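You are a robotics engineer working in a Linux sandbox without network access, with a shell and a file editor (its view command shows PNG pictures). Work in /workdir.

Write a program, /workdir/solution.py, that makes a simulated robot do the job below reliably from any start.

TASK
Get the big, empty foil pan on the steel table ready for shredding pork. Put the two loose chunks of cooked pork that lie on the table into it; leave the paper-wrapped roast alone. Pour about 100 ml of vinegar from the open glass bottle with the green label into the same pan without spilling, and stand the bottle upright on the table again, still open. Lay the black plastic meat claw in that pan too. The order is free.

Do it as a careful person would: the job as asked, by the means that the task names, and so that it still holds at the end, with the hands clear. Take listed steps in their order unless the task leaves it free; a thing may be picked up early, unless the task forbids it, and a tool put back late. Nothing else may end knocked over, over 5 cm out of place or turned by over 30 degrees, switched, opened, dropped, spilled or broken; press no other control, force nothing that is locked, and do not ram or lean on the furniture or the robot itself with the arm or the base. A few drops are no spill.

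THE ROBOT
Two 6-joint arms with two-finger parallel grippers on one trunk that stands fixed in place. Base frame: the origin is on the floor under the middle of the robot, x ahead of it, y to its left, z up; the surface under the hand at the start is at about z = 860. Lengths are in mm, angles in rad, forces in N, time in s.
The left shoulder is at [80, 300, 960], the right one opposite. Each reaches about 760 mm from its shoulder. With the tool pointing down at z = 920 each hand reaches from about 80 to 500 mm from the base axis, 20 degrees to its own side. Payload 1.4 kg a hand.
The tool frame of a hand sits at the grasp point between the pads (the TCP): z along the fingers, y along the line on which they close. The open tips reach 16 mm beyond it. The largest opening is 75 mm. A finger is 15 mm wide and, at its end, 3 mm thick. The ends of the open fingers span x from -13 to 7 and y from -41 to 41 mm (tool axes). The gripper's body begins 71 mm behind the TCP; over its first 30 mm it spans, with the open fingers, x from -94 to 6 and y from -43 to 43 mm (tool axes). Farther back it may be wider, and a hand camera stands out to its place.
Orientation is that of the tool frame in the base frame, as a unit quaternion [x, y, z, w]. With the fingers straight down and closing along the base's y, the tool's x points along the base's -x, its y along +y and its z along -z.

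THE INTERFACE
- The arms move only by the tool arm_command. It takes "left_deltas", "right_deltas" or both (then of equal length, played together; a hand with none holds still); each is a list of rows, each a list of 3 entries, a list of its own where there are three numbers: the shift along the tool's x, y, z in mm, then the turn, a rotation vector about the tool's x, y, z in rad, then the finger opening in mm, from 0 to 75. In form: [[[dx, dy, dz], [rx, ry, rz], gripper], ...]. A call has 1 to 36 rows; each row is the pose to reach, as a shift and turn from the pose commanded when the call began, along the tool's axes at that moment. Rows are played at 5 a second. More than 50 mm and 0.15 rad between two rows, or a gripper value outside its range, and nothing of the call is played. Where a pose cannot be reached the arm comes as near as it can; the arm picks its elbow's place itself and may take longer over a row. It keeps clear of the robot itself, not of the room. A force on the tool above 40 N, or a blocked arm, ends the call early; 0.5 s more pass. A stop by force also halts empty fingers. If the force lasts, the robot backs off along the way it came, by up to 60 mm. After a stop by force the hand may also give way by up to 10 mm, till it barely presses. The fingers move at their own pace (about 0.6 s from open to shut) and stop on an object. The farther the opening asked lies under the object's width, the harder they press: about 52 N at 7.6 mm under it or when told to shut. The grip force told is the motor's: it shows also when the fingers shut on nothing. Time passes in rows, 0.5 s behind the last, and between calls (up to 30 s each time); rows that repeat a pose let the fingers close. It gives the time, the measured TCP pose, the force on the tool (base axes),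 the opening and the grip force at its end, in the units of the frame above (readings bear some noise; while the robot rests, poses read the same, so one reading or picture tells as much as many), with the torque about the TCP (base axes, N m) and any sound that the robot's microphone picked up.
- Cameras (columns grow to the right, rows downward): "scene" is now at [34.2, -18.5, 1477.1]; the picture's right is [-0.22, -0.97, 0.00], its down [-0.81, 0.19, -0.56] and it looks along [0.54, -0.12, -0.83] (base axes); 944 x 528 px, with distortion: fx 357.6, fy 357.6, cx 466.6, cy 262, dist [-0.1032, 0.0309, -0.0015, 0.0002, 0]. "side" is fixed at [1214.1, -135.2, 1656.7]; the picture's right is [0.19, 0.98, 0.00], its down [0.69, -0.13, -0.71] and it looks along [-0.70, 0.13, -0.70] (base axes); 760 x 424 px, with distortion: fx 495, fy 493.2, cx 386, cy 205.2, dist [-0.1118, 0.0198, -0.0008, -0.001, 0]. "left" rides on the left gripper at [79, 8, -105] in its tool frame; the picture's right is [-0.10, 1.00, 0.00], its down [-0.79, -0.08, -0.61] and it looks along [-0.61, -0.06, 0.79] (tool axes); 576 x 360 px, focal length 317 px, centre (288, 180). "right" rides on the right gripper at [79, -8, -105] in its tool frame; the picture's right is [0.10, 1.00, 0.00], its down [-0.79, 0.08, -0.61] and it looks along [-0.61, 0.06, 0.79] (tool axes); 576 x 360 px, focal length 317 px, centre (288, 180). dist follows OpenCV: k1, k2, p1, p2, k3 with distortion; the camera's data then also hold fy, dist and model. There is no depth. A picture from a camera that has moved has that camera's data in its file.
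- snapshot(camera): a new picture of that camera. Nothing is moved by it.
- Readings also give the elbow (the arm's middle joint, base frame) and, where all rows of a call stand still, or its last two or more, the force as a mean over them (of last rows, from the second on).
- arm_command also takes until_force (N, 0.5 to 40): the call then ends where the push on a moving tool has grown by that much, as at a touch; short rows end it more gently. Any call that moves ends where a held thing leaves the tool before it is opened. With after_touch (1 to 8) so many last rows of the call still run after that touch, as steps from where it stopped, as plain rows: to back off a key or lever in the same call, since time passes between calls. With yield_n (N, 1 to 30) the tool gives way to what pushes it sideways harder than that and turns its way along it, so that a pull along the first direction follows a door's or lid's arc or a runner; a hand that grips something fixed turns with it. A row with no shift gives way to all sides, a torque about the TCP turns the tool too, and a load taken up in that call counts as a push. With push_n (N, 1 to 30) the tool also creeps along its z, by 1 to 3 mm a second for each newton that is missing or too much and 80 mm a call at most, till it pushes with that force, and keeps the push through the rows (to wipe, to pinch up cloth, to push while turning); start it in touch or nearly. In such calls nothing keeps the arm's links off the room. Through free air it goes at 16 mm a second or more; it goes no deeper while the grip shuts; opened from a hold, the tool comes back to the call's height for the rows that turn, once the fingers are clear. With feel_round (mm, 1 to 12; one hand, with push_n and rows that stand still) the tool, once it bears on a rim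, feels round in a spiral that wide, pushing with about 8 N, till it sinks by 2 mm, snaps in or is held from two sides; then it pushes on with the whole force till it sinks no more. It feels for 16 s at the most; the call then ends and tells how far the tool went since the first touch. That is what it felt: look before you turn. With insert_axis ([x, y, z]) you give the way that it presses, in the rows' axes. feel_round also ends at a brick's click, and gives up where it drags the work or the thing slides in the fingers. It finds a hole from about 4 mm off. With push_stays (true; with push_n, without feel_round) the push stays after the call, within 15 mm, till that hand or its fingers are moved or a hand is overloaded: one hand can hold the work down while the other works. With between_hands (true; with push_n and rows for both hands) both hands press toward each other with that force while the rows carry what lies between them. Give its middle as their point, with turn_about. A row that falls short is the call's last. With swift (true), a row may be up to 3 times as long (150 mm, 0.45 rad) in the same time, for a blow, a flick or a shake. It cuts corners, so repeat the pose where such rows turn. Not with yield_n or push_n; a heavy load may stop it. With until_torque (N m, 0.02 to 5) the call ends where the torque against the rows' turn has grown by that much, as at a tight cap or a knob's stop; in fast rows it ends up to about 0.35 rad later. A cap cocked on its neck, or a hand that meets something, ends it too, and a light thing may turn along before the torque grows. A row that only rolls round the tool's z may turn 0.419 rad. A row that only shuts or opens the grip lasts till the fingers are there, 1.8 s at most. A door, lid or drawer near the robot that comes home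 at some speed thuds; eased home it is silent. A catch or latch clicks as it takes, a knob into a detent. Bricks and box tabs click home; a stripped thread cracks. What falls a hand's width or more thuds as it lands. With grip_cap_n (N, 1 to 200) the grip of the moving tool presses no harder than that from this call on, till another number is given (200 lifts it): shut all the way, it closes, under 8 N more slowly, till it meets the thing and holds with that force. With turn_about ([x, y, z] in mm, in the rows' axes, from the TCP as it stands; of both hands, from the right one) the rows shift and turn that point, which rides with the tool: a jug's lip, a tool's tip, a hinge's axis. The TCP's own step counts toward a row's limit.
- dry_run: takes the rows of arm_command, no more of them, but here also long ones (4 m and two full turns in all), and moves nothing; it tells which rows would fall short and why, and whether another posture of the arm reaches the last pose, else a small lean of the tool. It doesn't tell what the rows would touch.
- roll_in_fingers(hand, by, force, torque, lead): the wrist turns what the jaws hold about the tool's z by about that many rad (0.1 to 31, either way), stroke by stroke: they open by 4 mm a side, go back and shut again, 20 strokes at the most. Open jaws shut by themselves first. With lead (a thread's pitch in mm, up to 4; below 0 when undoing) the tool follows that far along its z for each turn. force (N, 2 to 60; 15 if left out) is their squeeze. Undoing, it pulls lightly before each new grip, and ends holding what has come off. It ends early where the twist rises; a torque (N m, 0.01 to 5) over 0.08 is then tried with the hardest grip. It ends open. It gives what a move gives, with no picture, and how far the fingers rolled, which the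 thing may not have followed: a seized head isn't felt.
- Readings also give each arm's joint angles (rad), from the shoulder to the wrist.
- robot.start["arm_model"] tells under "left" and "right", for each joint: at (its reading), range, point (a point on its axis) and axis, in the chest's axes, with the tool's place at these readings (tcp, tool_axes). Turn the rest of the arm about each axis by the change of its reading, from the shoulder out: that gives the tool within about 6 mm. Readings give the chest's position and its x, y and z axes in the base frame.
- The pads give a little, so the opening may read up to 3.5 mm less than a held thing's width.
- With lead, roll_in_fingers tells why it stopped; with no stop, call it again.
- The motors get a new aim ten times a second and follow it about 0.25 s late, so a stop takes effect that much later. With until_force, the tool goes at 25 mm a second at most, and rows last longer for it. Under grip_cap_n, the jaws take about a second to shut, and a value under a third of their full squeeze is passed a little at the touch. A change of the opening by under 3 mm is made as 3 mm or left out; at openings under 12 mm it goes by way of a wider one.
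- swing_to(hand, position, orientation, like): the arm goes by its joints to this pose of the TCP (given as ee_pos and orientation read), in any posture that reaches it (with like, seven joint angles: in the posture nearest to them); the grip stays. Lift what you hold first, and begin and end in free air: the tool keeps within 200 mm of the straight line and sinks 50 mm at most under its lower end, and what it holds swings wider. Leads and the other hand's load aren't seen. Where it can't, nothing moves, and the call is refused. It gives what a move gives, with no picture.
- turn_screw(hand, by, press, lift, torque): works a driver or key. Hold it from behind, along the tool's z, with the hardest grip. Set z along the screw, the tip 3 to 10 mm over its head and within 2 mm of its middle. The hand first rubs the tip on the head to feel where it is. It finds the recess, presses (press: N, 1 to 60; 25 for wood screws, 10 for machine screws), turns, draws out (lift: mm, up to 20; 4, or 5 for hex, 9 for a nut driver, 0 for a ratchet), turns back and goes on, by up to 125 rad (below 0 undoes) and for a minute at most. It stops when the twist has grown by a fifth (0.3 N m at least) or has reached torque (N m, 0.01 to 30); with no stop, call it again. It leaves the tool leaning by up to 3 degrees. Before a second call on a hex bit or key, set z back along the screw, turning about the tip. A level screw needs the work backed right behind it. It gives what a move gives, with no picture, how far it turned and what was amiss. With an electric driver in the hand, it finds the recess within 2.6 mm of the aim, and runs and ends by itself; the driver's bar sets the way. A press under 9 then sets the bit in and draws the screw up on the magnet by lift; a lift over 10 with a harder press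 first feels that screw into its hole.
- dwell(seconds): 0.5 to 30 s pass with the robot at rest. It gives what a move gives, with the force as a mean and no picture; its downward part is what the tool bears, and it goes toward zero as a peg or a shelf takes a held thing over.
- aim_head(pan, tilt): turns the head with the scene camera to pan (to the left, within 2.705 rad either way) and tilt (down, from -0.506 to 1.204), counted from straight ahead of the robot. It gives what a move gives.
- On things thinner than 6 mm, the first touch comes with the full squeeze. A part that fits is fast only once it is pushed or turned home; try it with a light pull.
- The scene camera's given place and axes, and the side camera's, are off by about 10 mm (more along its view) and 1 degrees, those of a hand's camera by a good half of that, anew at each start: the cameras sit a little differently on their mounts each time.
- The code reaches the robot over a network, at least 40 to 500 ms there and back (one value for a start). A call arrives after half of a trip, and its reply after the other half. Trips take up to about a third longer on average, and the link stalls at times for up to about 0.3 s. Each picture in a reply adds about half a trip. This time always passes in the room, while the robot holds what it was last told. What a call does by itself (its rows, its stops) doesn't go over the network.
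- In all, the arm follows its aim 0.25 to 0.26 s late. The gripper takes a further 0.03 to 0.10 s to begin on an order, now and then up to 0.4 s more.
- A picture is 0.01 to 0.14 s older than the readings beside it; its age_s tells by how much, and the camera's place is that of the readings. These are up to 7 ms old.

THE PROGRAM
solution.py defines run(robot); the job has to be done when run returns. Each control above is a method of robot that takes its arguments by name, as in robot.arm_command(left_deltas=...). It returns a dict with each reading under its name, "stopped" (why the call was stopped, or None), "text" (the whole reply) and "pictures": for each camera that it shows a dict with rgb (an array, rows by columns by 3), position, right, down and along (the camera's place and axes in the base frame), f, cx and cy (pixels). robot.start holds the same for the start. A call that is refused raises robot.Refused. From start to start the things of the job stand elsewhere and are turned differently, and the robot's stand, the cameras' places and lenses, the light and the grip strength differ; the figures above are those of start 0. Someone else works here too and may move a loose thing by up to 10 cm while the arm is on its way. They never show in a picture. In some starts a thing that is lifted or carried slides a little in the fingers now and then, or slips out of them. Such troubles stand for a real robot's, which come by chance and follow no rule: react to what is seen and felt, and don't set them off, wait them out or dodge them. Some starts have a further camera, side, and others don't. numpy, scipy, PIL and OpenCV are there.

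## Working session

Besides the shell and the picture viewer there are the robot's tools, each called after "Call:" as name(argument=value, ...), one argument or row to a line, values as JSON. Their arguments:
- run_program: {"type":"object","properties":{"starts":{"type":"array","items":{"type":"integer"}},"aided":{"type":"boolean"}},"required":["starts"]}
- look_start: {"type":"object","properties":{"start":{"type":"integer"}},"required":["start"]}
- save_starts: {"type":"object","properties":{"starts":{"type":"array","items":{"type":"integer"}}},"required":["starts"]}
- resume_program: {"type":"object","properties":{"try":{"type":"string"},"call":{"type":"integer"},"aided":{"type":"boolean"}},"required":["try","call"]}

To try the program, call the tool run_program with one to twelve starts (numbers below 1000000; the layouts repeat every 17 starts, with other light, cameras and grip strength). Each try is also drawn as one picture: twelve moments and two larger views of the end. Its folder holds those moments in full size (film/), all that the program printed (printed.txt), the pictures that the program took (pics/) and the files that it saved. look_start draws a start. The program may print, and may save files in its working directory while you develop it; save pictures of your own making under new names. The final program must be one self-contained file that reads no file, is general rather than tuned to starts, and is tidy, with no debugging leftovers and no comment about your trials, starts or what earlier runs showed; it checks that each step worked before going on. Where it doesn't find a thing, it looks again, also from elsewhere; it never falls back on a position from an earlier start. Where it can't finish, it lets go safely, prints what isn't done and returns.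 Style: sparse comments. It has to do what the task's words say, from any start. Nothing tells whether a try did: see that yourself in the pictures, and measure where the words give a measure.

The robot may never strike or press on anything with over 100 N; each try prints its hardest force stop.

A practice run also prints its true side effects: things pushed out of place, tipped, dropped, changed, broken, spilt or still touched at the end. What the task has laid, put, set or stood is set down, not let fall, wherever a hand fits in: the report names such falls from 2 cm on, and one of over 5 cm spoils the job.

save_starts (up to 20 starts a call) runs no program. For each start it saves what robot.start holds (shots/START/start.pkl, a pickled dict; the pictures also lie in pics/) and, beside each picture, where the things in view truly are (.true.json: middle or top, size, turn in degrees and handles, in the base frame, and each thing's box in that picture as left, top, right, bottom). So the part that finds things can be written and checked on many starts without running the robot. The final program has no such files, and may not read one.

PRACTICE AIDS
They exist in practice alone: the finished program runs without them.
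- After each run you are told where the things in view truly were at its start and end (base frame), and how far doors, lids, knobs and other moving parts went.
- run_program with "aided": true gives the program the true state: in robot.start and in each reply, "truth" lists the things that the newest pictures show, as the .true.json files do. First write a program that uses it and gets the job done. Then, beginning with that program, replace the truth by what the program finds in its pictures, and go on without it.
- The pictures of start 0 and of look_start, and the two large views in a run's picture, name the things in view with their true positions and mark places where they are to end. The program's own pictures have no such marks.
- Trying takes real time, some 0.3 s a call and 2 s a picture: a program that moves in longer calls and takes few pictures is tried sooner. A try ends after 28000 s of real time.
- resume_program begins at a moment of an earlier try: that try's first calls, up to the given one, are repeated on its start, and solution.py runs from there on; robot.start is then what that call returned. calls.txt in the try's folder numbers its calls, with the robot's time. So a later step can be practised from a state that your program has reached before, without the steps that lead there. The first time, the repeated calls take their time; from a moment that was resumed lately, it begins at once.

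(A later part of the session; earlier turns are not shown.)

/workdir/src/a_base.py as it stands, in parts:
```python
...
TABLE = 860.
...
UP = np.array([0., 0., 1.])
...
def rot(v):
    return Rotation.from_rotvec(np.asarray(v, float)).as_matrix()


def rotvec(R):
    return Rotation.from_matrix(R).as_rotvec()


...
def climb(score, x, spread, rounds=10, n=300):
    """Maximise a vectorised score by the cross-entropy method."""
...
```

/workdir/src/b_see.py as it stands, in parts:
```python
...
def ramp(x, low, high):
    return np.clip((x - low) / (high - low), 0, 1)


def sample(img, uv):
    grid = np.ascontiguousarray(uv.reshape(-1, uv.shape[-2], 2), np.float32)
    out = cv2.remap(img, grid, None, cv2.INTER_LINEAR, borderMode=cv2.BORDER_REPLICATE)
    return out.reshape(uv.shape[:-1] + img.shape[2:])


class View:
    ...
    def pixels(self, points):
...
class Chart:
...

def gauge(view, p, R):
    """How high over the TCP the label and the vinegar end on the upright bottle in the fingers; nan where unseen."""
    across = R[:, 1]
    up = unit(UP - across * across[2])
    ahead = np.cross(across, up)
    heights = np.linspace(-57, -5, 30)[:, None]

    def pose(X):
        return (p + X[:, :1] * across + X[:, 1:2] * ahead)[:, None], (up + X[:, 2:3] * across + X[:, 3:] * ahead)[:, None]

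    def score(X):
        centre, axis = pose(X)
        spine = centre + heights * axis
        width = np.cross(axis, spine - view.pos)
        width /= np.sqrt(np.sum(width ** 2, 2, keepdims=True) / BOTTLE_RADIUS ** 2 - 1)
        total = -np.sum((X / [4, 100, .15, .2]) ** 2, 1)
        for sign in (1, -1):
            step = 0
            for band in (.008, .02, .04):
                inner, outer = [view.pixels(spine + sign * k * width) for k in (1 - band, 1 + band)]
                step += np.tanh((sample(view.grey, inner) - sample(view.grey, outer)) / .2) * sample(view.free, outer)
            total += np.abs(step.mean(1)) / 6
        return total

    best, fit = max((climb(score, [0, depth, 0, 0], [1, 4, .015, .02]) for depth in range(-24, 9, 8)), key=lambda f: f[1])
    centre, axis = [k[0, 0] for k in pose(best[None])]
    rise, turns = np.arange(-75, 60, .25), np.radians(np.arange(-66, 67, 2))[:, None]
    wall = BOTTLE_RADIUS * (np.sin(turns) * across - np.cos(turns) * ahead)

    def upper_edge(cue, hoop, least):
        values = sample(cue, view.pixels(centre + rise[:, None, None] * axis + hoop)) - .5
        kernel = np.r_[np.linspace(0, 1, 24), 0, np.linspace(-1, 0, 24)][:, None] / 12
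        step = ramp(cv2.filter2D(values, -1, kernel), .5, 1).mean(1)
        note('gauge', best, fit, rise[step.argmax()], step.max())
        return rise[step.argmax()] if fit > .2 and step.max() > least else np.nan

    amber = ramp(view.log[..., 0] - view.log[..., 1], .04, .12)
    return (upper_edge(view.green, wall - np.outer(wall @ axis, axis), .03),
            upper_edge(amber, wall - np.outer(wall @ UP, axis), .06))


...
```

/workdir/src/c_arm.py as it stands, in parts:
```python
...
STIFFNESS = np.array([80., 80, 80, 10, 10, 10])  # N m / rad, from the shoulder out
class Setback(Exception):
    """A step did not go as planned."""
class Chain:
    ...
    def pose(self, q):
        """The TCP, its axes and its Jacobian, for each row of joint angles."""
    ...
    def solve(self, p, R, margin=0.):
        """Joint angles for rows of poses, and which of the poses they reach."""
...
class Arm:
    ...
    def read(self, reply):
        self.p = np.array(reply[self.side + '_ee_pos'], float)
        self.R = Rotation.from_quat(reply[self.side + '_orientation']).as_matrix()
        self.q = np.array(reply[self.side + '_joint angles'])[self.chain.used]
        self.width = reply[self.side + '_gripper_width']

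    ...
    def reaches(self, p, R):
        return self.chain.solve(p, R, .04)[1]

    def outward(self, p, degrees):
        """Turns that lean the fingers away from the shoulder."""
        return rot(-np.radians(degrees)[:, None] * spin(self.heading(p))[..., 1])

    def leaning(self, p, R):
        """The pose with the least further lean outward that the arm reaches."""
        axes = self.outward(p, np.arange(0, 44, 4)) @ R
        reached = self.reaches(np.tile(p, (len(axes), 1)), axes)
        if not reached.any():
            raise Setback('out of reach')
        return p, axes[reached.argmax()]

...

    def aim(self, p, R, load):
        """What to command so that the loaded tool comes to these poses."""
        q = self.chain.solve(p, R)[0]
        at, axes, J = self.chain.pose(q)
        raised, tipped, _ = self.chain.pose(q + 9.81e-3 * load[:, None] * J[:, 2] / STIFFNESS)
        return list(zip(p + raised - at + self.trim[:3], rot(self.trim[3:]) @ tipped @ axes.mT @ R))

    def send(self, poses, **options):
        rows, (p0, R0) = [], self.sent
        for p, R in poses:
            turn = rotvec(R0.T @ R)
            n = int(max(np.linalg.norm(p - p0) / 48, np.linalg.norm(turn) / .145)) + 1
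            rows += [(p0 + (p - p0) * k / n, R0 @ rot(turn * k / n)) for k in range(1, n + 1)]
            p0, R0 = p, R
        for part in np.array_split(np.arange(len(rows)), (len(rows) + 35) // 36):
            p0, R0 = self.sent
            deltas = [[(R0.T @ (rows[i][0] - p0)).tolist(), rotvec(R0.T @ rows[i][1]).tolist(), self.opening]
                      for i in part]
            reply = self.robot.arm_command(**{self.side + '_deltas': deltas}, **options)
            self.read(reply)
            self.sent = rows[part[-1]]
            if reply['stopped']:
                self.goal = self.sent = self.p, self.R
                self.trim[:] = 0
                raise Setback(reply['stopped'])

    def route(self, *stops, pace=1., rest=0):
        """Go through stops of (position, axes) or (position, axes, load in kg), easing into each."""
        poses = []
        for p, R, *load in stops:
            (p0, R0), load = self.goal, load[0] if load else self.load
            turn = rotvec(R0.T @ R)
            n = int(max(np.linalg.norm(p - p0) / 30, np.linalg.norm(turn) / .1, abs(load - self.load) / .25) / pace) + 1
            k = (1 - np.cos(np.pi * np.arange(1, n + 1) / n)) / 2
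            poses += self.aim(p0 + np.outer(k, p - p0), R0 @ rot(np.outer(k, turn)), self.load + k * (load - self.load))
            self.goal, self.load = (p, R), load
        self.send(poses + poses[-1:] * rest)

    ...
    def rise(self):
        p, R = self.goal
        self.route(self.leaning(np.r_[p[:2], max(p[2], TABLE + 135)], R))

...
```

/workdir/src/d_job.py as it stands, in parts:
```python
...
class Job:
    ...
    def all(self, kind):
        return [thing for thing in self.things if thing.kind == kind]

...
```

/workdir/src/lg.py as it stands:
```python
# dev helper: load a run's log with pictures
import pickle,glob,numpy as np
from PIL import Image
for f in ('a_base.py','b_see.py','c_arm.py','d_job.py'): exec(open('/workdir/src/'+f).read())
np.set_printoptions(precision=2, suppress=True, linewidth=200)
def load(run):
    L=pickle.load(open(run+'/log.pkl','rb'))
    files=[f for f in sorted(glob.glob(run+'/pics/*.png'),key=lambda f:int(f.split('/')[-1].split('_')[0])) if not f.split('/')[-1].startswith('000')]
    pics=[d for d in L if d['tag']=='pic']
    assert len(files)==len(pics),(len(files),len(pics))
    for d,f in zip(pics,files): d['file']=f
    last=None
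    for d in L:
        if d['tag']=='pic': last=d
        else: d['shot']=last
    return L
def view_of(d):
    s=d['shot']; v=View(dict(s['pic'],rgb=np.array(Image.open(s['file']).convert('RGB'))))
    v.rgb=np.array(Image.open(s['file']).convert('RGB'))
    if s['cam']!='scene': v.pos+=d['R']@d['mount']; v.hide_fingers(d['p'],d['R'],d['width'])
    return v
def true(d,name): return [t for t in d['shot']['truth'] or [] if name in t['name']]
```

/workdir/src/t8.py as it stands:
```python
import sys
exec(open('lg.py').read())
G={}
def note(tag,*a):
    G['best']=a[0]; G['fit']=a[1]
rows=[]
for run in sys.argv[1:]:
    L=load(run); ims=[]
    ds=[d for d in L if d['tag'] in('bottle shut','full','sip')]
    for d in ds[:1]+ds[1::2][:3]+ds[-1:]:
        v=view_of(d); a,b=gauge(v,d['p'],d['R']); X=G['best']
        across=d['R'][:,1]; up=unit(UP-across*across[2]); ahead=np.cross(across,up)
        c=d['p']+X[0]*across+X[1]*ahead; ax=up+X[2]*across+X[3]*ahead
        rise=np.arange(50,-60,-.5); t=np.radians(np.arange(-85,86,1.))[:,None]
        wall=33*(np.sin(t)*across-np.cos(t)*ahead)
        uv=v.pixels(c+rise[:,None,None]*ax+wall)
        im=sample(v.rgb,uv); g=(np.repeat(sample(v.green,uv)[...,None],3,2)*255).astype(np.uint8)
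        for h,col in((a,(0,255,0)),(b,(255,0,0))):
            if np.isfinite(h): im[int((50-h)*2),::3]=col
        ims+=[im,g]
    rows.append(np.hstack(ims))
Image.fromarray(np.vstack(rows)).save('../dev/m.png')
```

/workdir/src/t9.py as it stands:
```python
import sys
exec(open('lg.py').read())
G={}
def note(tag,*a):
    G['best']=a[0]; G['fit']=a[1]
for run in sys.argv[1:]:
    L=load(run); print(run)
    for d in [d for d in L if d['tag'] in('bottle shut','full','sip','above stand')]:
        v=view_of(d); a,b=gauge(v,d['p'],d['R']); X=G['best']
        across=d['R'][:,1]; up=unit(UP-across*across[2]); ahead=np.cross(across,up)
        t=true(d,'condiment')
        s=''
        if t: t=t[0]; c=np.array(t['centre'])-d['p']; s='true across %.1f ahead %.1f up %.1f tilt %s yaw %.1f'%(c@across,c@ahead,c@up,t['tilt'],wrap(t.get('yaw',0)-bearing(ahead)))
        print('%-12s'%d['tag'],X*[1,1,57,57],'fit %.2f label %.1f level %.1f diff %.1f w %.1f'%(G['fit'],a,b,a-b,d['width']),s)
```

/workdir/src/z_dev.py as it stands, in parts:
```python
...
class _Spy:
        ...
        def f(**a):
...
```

View /workdir/dev/m.png

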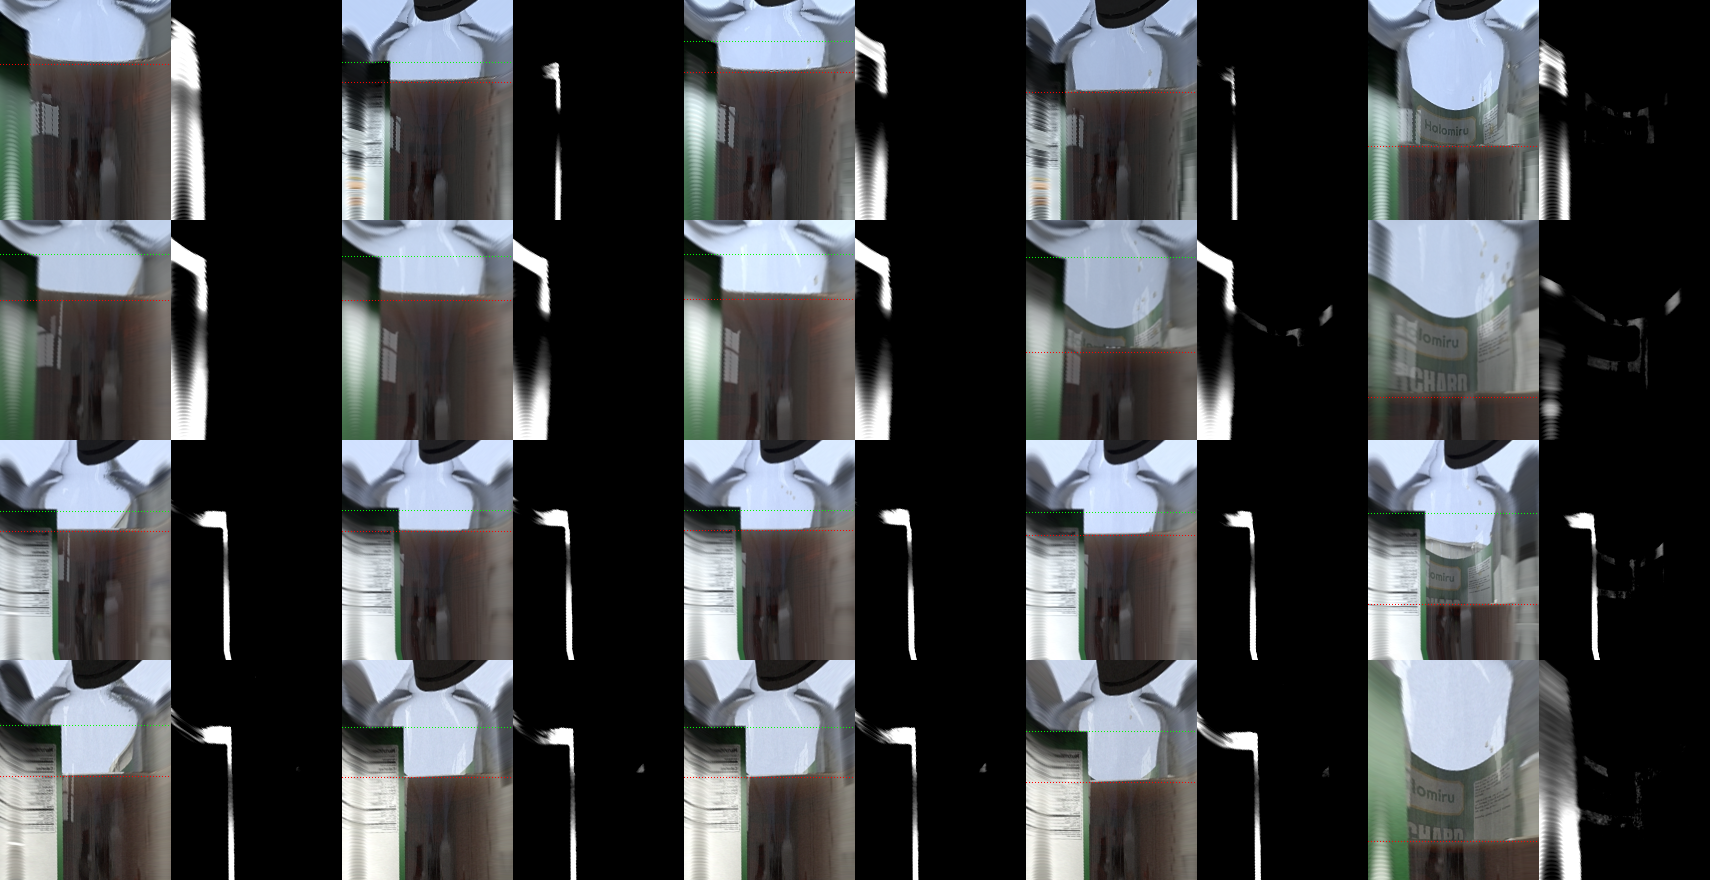

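```bash
cd /workdir/src && python - <<'E'
s=open('b_see.py').read()
old=s[s.index("        total = -np.sum((X / [4, 100"):s.index("    centre, axis = [k[0, 0]")]
new='''        total = -np.sum(((X - [0, depth, 0, 0]) / [4, 35, .15, .2]) ** 2, 1)
        for sign in (1, -1):
            inner, outer = [view.pixels(spine + sign * (1 + k * bands) * width) for k in (-1, 1)]
            step = (sample(view.grey, inner) - sample(view.grey, outer)) * sample(view.free, outer)
            total += np.maximum(*[np.tanh(step / contrast).mean((0, 2)) for contrast in (.15, -.7)]) / 2
        return total

    best, fit = max((climb(score, [0, depth + k, 0, 0], [1, 3, .015, .02]) for k in (-12, -6, 0, 6)), key=lambda f: f[1])
'''
s=s.replace(old,new).replace("def gauge(view, p, R):","def gauge(view, p, R, depth):").replace("    heights = np.linspace(-57, -5, 30)[:, None]\n","    heights, bands = np.linspace(-57, -5, 30)[:, None], np.array([.008, .02, .04])[:, None, None, None]\n")
s=s.replace("""    return (upper_edge(view.green, wall - np.outer(wall @ axis, axis), .03),
            upper_edge(amber, wall - np.outer(wall @ UP, axis), .06))""","""    return (best[1], upper_edge(view.green, wall - np.outer(wall @ axis, axis), .03),
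            upper_edge(amber, wall - np.outer(wall @ UP, axis), .06))""")
open('b_see.py','w').write(s)
for f in('t8.py','t9.py'):
    s=open(f).read().replace("a,b=gauge(v,d['p'],d['R'])","dep,a,b=gauge(v,d['p'],d['R'],0 if d['tag']=='bottle shut' else dep)"); open(f,'w').write(s)
E
python t9.py ../runs/010_start12 ../runs/010_start7 ../runs/010_start2 ../runs/010_start3 ../runs/009_start0 | cut -c1-125; python t8.py ../runs/010_start12 ../runs/010_start7 ../runs/010_start2 ../runs/009_start0
```

```text
../runs/010_start12
bottle shut  [-0.32  4.41  0.48 -0.83] fit 0.54 label 19.5 level 9.8 diff 9.8 w 65.2 true across 3.3 ahead -0.0 up 5.3 tilt 0
full         [-0.23  3.6   0.06 -0.37] fit 0.64 label 19.0 level 9.0 diff 10.0 w 65.2 true across 4.8 ahead -4.1 up 0.9 tilt 
sip          [-0.25  2.84 -0.12 -0.2 ] fit 0.61 label nan level 8.8 diff nan w 64.8 true across 5.1 ahead -4.3 up -0.4 tilt 1
sip          [-0.09  2.13  0.21 -0.28] fit 0.60 label 18.8 level 8.8 diff 10.0 w 64.8 true across 4.8 ahead -4.9 up -0.2 tilt
sip          [ 0.03  1.77 -0.18 -0.27] fit 0.60 label nan level 8.8 diff nan w 64.4 true across 5.0 ahead -5.5 up -0.2 tilt 1
sip          [ 0.13  0.21 -0.54 -0.37] fit 0.60 label nan level 4.2 diff nan w 63.6 true across 4.8 ahead -7.1 up -0.1 tilt 1
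sip          [ 0.29 -0.17 -0.07 -0.48] fit 0.61 label nan level -10.2 diff nan w 63.6 true across 4.7 ahead -7.6 up -0.6 tilt
sip          [ 0.27 -0.02 -0.05 -0.6 ] fit 0.59 label nan level -24.2 diff nan w 63.6 true across 5.3 ahead -7.8 up -0.4 tilt
above stand  [ 0.28 -0.25 -0.2  -0.73] fit 0.54 label nan level -23.8 diff nan w 63.6 true across 2.2 ahead -2.4 up 2.4 tilt 
../runs/010_start7
bottle shut  [-0.55  0.08  1.42 -0.04] fit 0.54 label 15.8 level 2.0 diff 13.8 w 65.1 true across -10.8 ahead -15.0 up 23.9 t
full         [-0.65 -0.24  1.09  0.17] fit 0.48 label 15.5 level 1.8 diff 13.8 w 65.1 true across -15.4 ahead -11.1 up 22.1 t
sip          [-0.65 -0.25  0.76  0.31] fit 0.50 label 15.5 level 1.8 diff 13.8 w 65.1 true across -15.7 ahead -10.0 up 21.0 t
sip          [-0.5  -0.7   1.09  0.13] fit 0.45 label 15.0 level 1.5 diff 13.5 w 65.1 true across -15.5 ahead -10.1 up 21.7 t
sip          [-0.58 -0.44  0.95  0.16] fit 0.49 label 15.5 level -2.8 diff 18.2 w 65.1 true across -15.7 ahead -10.5 up 21.9 
sip          [-0.61 -0.62  1.05  0.06] fit 0.47 label 15.0 level -20.8 diff 35.8 w 65.1 true across -15.6 ahead -10.4 up 21.3
sip          [-0.31 -1.95 -0.16  0.9 ] fit 0.46 label 13.8 level -34.2 diff 48.0 w 65.0 true across -15.6 ahead -10.3 up 21.7
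sip          [-0.72 -1.   -0.27  1.18] fit 0.43 label 14.5 level -41.2 diff 55.8 w 65.0 true across -15.0 ahead -9.9 up 21.8 
above stand  [-0.26 -0.7   0.77  0.  ] fit 0.51 label 15.2 level -41.2 diff 56.5 w 65.0 true across -11.7 ahead -14.2 up 23.3
../runs/010_start2
bottle shut  [-0.41 -1.18  0.72 -0.13] fit 0.60 label 14.5 level 4.8 diff 9.8 w 64.3 true across 4.8 ahead -0.6 up -2.3 tilt 
full         [-0.54 -0.93  1.16 -0.4 ] fit 0.51 label 14.8 level 4.5 diff 10.2 w 64.3 true across 9.9 ahead -6.0 up -8.1 tilt
sip          [-0.37 -1.18  0.75 -0.05] fit 0.55 label 14.0 level 4.0 diff 10.0 w 64.3 true across 10.3 ahead -6.1 up -9.5 til
sip          [-0.48 -1.    1.28 -0.37] fit 0.49 label 14.8 level 4.5 diff 10.2 w 64.3 true across 10.3 ahead -6.0 up -9.1 til
sip          [-0.33 -1.27  0.98 -0.21] fit 0.52 label 14.5 level 4.2 diff 10.2 w 64.3 true across 10.1 ahead -6.4 up -8.8 til
sip          [-0.35 -1.38  0.92 -0.22] fit 0.53 label 14.5 level 2.8 diff 11.8 w 64.3 true across 10.2 ahead -6.2 up -9.1 til
sip          [-0.4  -1.04  0.97 -0.28] fit 0.48 label 15.2 level -15.0 diff 30.2 w 64.3 true across 10.2 ahead -6.2 up -9.6 t
sip          [ 0.03 -3.08  0.62 -0.17] fit 0.45 label 13.2 level -25.8 diff 39.0 w 64.3 true across 10.1 ahead -6.2 up -8.9 t
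sip          [ 0.08 -3.48  0.88 -0.4 ] fit 0.44 label 13.5 level -32.0 diff 45.5 w 64.1 true across 10.5 ahead -6.6 up -8.6 t
above stand  [-0.28 -1.46  0.89 -0.28] fit 0.51 label 14.8 level -31.5 diff 46.2 w 64.1 true across 3.5 ahead -0.5 up -4.0 ti
../runs/010_start3
bottle shut  [-0.27  2.97  0.77 -0.37] fit 0.61 label 15.2 level 9.0 diff 6.2 w 64.8 true across -0.8 ahead -4.3 up 8.3 tilt 
full         [-0.17  3.4   0.53  0.06] fit 0.52 label 15.5 level 8.8 diff 6.8 w 64.8 true across -0.0 ahead -2.2 up 2.9 tilt 
sip          [-0.32  2.94  0.63  0.09] fit 0.56 label 15.5 level 8.8 diff 6.8 w 64.8 true across -0.0 ahead -2.8 up 2.2 tilt 
sip          [-0.14  2.94  0.89  0.03] fit 0.55 label 15.2 level 8.5 diff 6.8 w 64.8 true across -0.0 ahead -2.1 up 1.9 tilt 
sip          [-0.08  3.31  0.81 -0.08] fit 0.52 label 15.2 level 8.2 diff 7.0 w 64.8 true across 0.3 ahead -2.3 up 1.8 tilt 2
sip          [-0.2   3.35  0.66 -0.03] fit 0.55 label 14.8 level -4.5 diff 19.2 w 64.8 true across -0.2 ahead -2.4 up 2.3 til
sip          [-0.28  3.28  0.52 -0.06] fit 0.55 label 15.5 level -16.5 diff 32.0 w 64.4 true across -0.6 ahead -2.7 up 2.0 ti
sip          [-0.17  2.9   0.82 -0.11] fit 0.53 label 15.2 level -22.8 diff 38.0 w 64.4 true across -0.2 ahead -2.7 up 2.4 ti
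above stand  [-0.4   3.22  0.55 -0.15] fit 0.59 label 15.0 level -22.8 diff 37.8 w 64.4 true across -2.3 ahead -2.1 up 5.4 ti
../runs/009_start0
bottle shut  [-0.34 -4.43 -0.34 -0.47] fit 0.61 label 17.5 level -8.0 diff 25.5 w 63.2 true across 0.1 ahead -5.2 up 4.6 tilt
full         [-0.34 -5.93  0.28 -0.42] fit 0.55 label 16.5 level -8.5 diff 25.0 w 63.2 true across 0.2 ahead -5.2 up 2.4 tilt
sip          [-0.38 -6.2   0.18 -0.38] fit 0.55 label 16.2 level -8.8 diff 25.0 w 63.2 true across -0.1 ahead -4.8 up 2.0 til
sip          [-0.4  -5.63  0.1  -0.36] fit 0.56 label 17.0 level -8.2 diff 25.2 w 63.2 true across -0.9 ahead -5.1 up 2.2 til
sip          [-0.54 -7.9   0.34 -0.41] fit 0.55 label 14.2 level -11.2 diff 25.5 w 62.9 true across 0.8 ahead -9.8 up -0.4 ti
sip          [-0.53 -8.18  0.32 -0.79] fit 0.54 label 14.2 level -11.0 diff 25.2 w 62.9 true across -0.4 ahead -8.4 up -0.1 t
sip          [-0.49 -8.49  0.46 -0.5 ] fit 0.55 label 14.2 level -11.0 diff 25.2 w 62.9 true across -0.3 ahead -9.4 up -0.3 t
sip          [-0.51 -8.36  0.57 -0.58] fit 0.54 label 14.2 level -11.0 diff 25.2 w 62.9 true across 0.2 ahead -9.2 up -0.5 ti
sip          [-0.41 -9.95 -0.5  -1.11] fit 0.52 label 13.0 level -13.8 diff 26.8 w 62.6 true across -0.3 ahead -11.9 up -2.4 
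sip          [ -0.56 -11.75  -0.03  -0.86] fit 0.43 label 10.8 level -32.8 diff 43.5 w 62.2 true across -0.9 ahead -13.1 up -
sip          [  0.11 -19.49  -1.61   0.82] fit 0.42 label 5.8 level -45.8 diff 51.5 w 61.5 true across -1.0 ahead -18.2 up -7
above stand  [  0.52 -20.27  -1.38  -0.29] fit 0.54 label 4.8 level -46.0 diff 50.8 w 61.5 true across -1.7 ahead -17.5 up -7
```

View /workdir/dev/m.png

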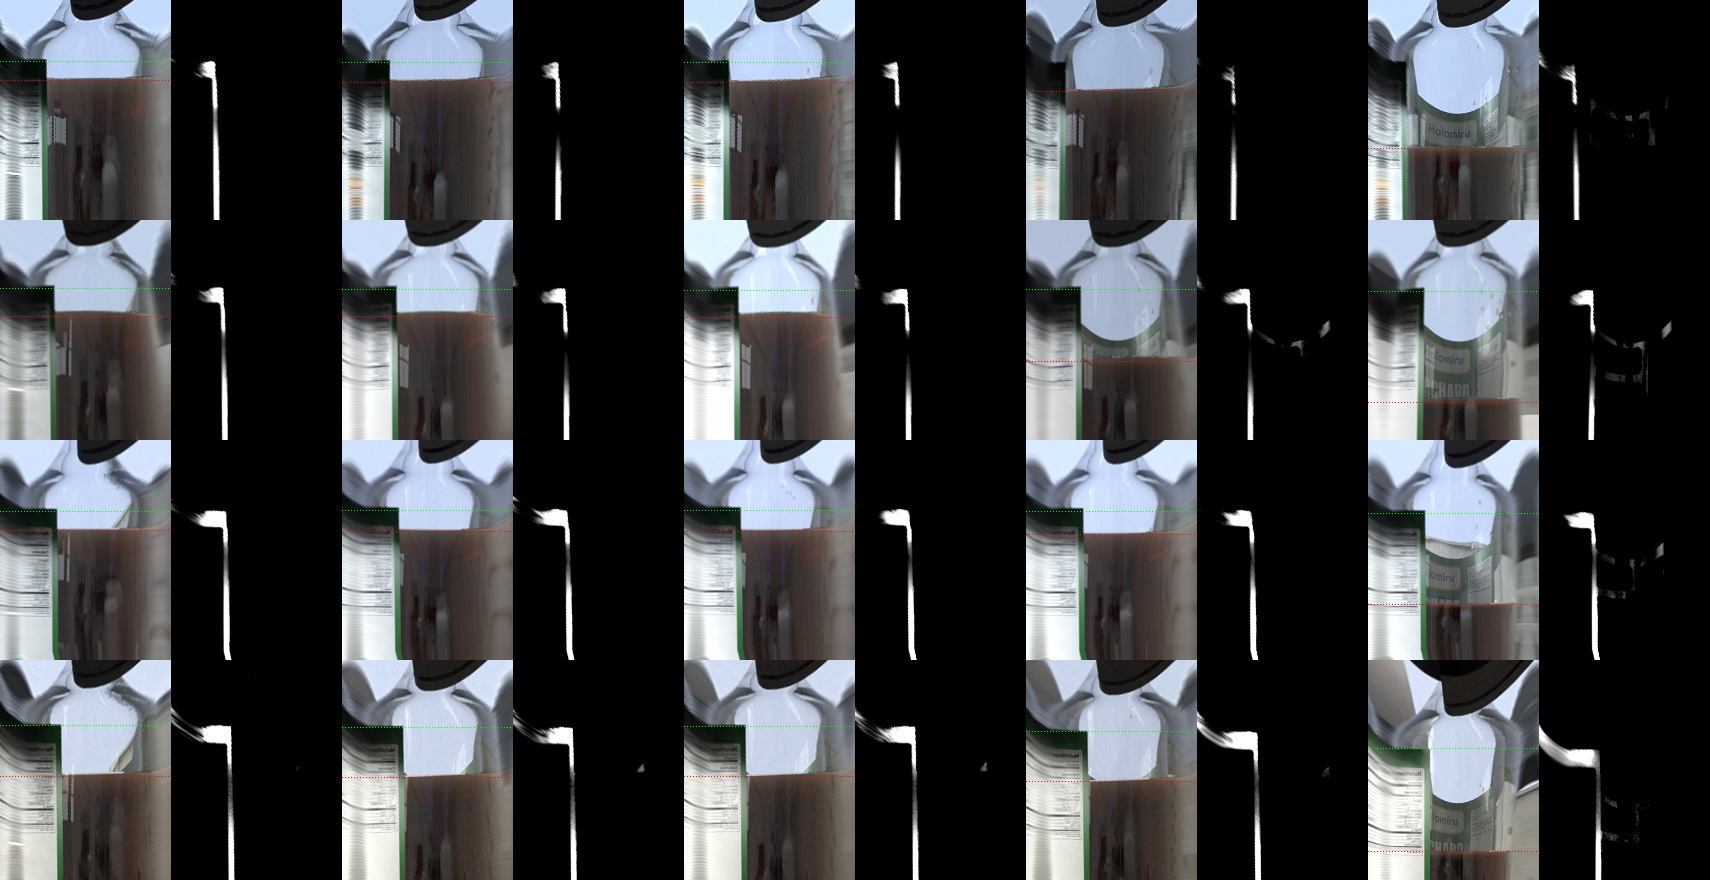

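```bash
cd /workdir/src && python - <<'E'
s=open('b_see.py').read()
s=s.replace("""    amber = ramp(view.log[..., 0] - view.log[..., 1], .04, .12)
    return (best[1], upper_edge(view.green, wall - np.outer(wall @ axis, axis), .03),
            upper_edge(amber, wall - np.outer(wall @ UP, axis), .06))""","""    red = view.log[..., 0] - view.log[..., 1]
    label = np.maximum(view.green, ramp(-red, .08, .18) * ramp(view.grey, 3.9, 3.5))
    return (best[1], upper_edge(label, wall - np.outer(wall @ axis, axis), .03),
            upper_edge(ramp(red, .04, .12), wall - np.outer(wall @ UP, axis), .06))""")
open('b_see.py','w').write(s)
s=open('t8.py').read().replace("sample(v.green,uv)","sample(np.maximum(v.green, ramp(v.log[...,1]-v.log[...,0], .08, .18) * ramp(v.grey, 3.9, 3.5)),uv)"); open('t8.py','w').write(s)
s=open('t9.py').read().replace("G['fit']=a[1]","G['fit']=a[1]; G['s']=G.get('s',[0])[-1:]+[a[3]]").replace("d['width']),s)","d['width']),np.round(G['s'],2),s)"); open('t9.py','w').write(s)
E
python t9.py ../runs/010_start12 ../runs/010_start7 ../runs/010_start2 ../runs/010_start3 ../runs/009_start0 | cut -c38-110; python t8.py ../runs/010_start12 ../runs/010_start7
```

```text
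] fit 0.54 label 20.2 level 9.8 diff 10.5 w 65.2 [0.11 0.33] true across 
] fit 0.64 label 19.5 level 9.0 diff 10.5 w 65.2 [0.1  0.33] true across 
] fit 0.61 label 19.2 level 8.8 diff 10.5 w 64.8 [0.07 0.34] true across 
] fit 0.60 label 19.5 level 8.8 diff 10.8 w 64.8 [0.08 0.34] true across 
] fit 0.60 label 19.0 level 8.8 diff 10.2 w 64.4 [0.04 0.35] true across 
] fit 0.60 label nan level 4.2 diff nan w 63.6 [0.02 0.38] true across 4.
] fit 0.61 label 19.0 level -10.2 diff 29.2 w 63.6 [0.05 0.4 ] true acros
] fit 0.59 label 18.5 level -24.2 diff 42.8 w 63.6 [0.06 0.47] true acros
] fit 0.54 label 18.8 level -23.8 diff 42.5 w 63.6 [0.04 0.48] true acros

] fit 0.54 label 16.2 level 2.0 diff 14.2 w 65.1 [0.12 0.27] true across 
] fit 0.48 label 15.8 level 1.8 diff 14.0 w 65.1 [0.12 0.31] true across 
] fit 0.50 label 15.8 level 1.8 diff 14.0 w 65.1 [0.11 0.34] true across 
] fit 0.45 label 15.5 level 1.5 diff 14.0 w 65.1 [0.12 0.32] true across 
] fit 0.49 label 15.8 level -2.8 diff 18.5 w 65.1 [0.13 0.36] true across
] fit 0.47 label 15.5 level -20.8 diff 36.2 w 65.1 [0.12 0.35] true acros
] fit 0.46 label 14.2 level -34.2 diff 48.5 w 65.0 [0.11 0.28] true acros
] fit 0.43 label 14.8 level -41.2 diff 56.0 w 65.0 [0.11 0.21] true acros
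] fit 0.51 label 15.8 level -41.2 diff 57.0 w 65.0 [0.12 0.25] true acros

] fit 0.60 label 15.2 level 4.8 diff 10.5 w 64.3 [0.24 0.28] true across 
] fit 0.51 label 15.8 level 4.5 diff 11.2 w 64.3 [0.25 0.34] true across 
] fit 0.55 label 15.2 level 4.0 diff 11.2 w 64.3 [0.2  0.34] true across 
] fit 0.49 label 15.8 level 4.5 diff 11.2 w 64.3 [0.23 0.36] true across 
] fit 0.52 label 15.2 level 4.2 diff 11.0 w 64.3 [0.21 0.36] true across 
] fit 0.53 label 15.2 level 2.8 diff 12.5 w 64.3 [0.21 0.34] true across 
] fit 0.48 label 16.0 level -15.0 diff 31.0 w 64.3 [0.22 0.5 ] true acros
] fit 0.45 label 14.2 level -25.8 diff 40.0 w 64.3 [0.21 0.51] true acros
] fit 0.44 label 14.2 level -32.0 diff 46.2 w 64.1 [0.2  0.48] true acros
] fit 0.51 label 15.5 level -31.5 diff 47.0 w 64.1 [0.25 0.49] true acros

] fit 0.61 label 15.5 level 9.0 diff 6.5 w 64.8 [0.17 0.28] true across -
] fit 0.52 label 15.8 level 8.8 diff 7.0 w 64.8 [0.15 0.27] true across -
] fit 0.56 label 15.8 level 8.8 diff 7.0 w 64.8 [0.16 0.31] true across -
] fit 0.55 label 15.5 level 8.5 diff 7.0 w 64.8 [0.16 0.3 ] true across -
] fit 0.52 label 15.5 level 8.2 diff 7.2 w 64.8 [0.16 0.29] true across 0
] fit 0.55 label 15.2 level -4.5 diff 19.8 w 64.8 [0.17 0.38] true across
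] fit 0.55 label 15.8 level -16.5 diff 32.2 w 64.4 [0.16 0.46] true acros
] fit 0.53 label 15.5 level -22.8 diff 38.2 w 64.4 [0.17 0.49] true acros
] fit 0.59 label 15.2 level -22.8 diff 38.0 w 64.4 [0.16 0.45] true acros

] fit 0.61 label 18.0 level -8.0 diff 26.0 w 63.2 [0.23 0.22] true across
] fit 0.55 label 16.8 level -8.5 diff 25.2 w 63.2 [0.19 0.31] true across
] fit 0.55 label 16.8 level -8.8 diff 25.5 w 63.2 [0.22 0.3 ] true across
] fit 0.56 label 17.2 level -8.2 diff 25.5 w 63.2 [0.22 0.28] true across
] fit 0.55 label 14.5 level -11.2 diff 25.8 w 62.9 [0.24 0.31] true acros
] fit 0.54 label 14.8 level -11.0 diff 25.8 w 62.9 [0.25 0.3 ] true acros
] fit 0.55 label 14.8 level -11.0 diff 25.8 w 62.9 [0.24 0.31] true acros
] fit 0.54 label 14.5 level -11.0 diff 25.5 w 62.9 [0.23 0.31] true acros
] fit 0.52 label 13.0 level -13.8 diff 26.8 w 62.6 [0.21 0.3 ] true acros
0.86] fit 0.43 label 10.8 level -32.8 diff 43.5 w 62.2 [0.19 0.45] true a
0.82] fit 0.42 label 5.8 level -45.8 diff 51.5 w 61.5 [0.19 0.45] true ac
0.29] fit 0.54 label 4.8 level -46.0 diff 50.8 w 61.5 [0.17 0.4 ] true ac
```

View /workdir/dev/m.png

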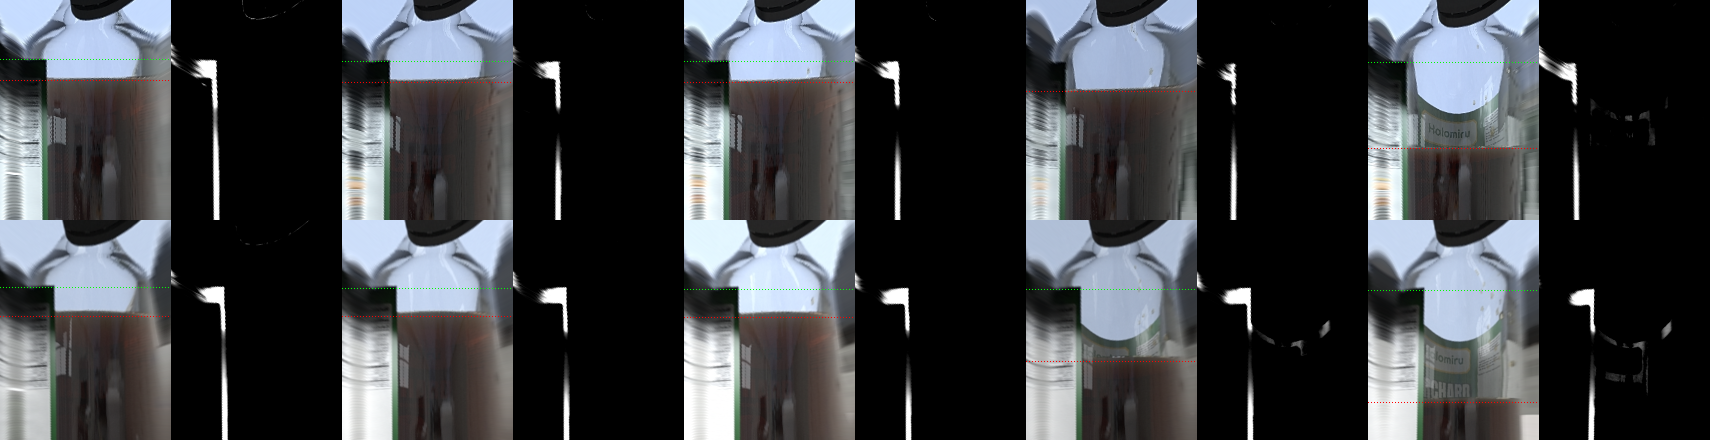

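```bash
cd /workdir/src && cp c_arm.py ../dev/c_arm_v3.py && cp d_job.py ../dev/d_job_v3.py && python - <<'E'
s=open('c_arm.py').read()
old=s[s.index("    def aim(self"):s.index("    def send(self")]
new='''    def aim(self, p, R, load):
        """What to command, within the joints' ranges, so that the loaded tool comes to these poses."""
        q = self.chain.solve(p + self.trim[:3], rot(self.trim[3:]) @ R, .02)[0]
        q += 9.81e-3 * load[:, None] * self.chain.pose(q)[2][:, 2] / STIFFNESS
        return list(zip(*self.chain.pose(np.clip(q, *(self.chain.range + [.02, -.02]).T))[:2]))

    def way(self, p, R, change, pace):
        """Poses on the straight way to p, R, easing out and in, and their shares of that way."""
        def shares(angle):
            n = int(max(np.linalg.norm(p - p0) / 30, angle / .1, change / .25) / pace) + 1
            return (1 - np.cos(np.pi * np.arange(1, n + 1)[:, None] / n)) / 2

        p0, R0 = self.goal
        turn = rotvec(R0.T @ R)
        k = shares(np.linalg.norm(turn))
        axes = R0 @ rot(k * turn)
        if not self.chain.solve(p0 + k * (p - p0), axes)[1].all():
            # The shortest turn passes a joint's stop: turn as the joints would.
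            first, last = self.chain.solve(np.array([p0, p]), np.array([R0, R]))[0]
            k = shares(np.abs(last - first).max())
            axes = self.chain.pose(first + k * (last - first))[1]
        return p0 + k * (p - p0), axes, k[:, 0]

'''
s=s.replace(old,new)
s=s.replace("""            if reply['stopped']:
                self.goal = self.sent = self.p, self.R
                self.trim[:] = 0
                raise Setback(reply['stopped'])""","""            if reply['stopped'] or 'out of reach' in reply['text']:
                self.goal = self.sent = self.p, self.R
                self.trim[:] = 0
                raise Setback(reply['stopped'] or 'out of reach')""")
old=s[s.index("            (p0, R0), load = self.goal"):s.index("            self.goal, self.load = (p, R), load")]
new='''            load = load[0] if load else self.load
            points, axes, share = self.way(p, R, abs(load - self.load), pace)
            poses += self.aim(points, axes, self.load + share * (load - self.load))
'''
s=s.replace(old,new)
s=s.replace('''        """The pose with the least further lean outward that the arm reaches."""
        axes = self.outward(p, np.arange(0, 44, 4)) @ R
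        reached = self.reaches(np.tile(p, (len(axes), 1)), axes)
        if not reached.any():
            raise Setback('out of reach')
        return p, axes[reached.argmax()]''','''        """The pose with the least further lean outward that the arm reaches."""
        axes = self.outward(p, np.arange(0, 44, 4)) @ R
        return p, axes[self.reaches(np.tile(p, (len(axes), 1)), axes).argmax()]''')
s=s.replace("max(p[2], TABLE + 135)","max(p[2], TABLE + 150)")
open('c_arm.py','w').write(s)
E
cat t3.py
```

```text
exec(open('../solution.py').read())
import pickle,time
S=pickle.load(open('../shots/0/start.pkl','rb'))
note=lambda *a,**k:print('   ',*a)
class Rb: start=S
J=Job(Rb); L,Ra=J.arms
for dy in (0,100,-100):
  T=lambda k,x,y,a,d=dy:Thing(k,np.array([x,y+d,860.]),a,1)
  J.things=[T('pan',630,-10,0),T('pork',436,-260,0),T('pork',432,-380,0),T('claw',585,-273,8),T('bottle',550,280,0)]
  for i in (1,2,3):
    th=J.things[i]; o=[t for t in J.things[1:] if t is not th]; t=time.time()
    m,R=plan_grasp(Ra,th,[J.things[0]]+o); p=th.at+GRIPS[th.kind].height*UP
    tg,R2=plan_release(Ra,th,p,R,J.things[0],o); print(th.kind,round(m,1),np.degrees(np.arccos(-R[2,2])).round(),R[:,0],tg-[0,dy,0],round(time.time()-t,2))
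    J.things[i]=T(th.kind,*tg[:2],th.yaw+bearing((R2@R.T)[:,0]),0)
  t=time.time();p,R=plan_pour(L,tool(-50,75),J.things[0],J.things[1:4]);print(p-[0,dy,0],bearing(R[:,2]),(R@spin(-90))@(R.T@UP),time.time()-t)
```

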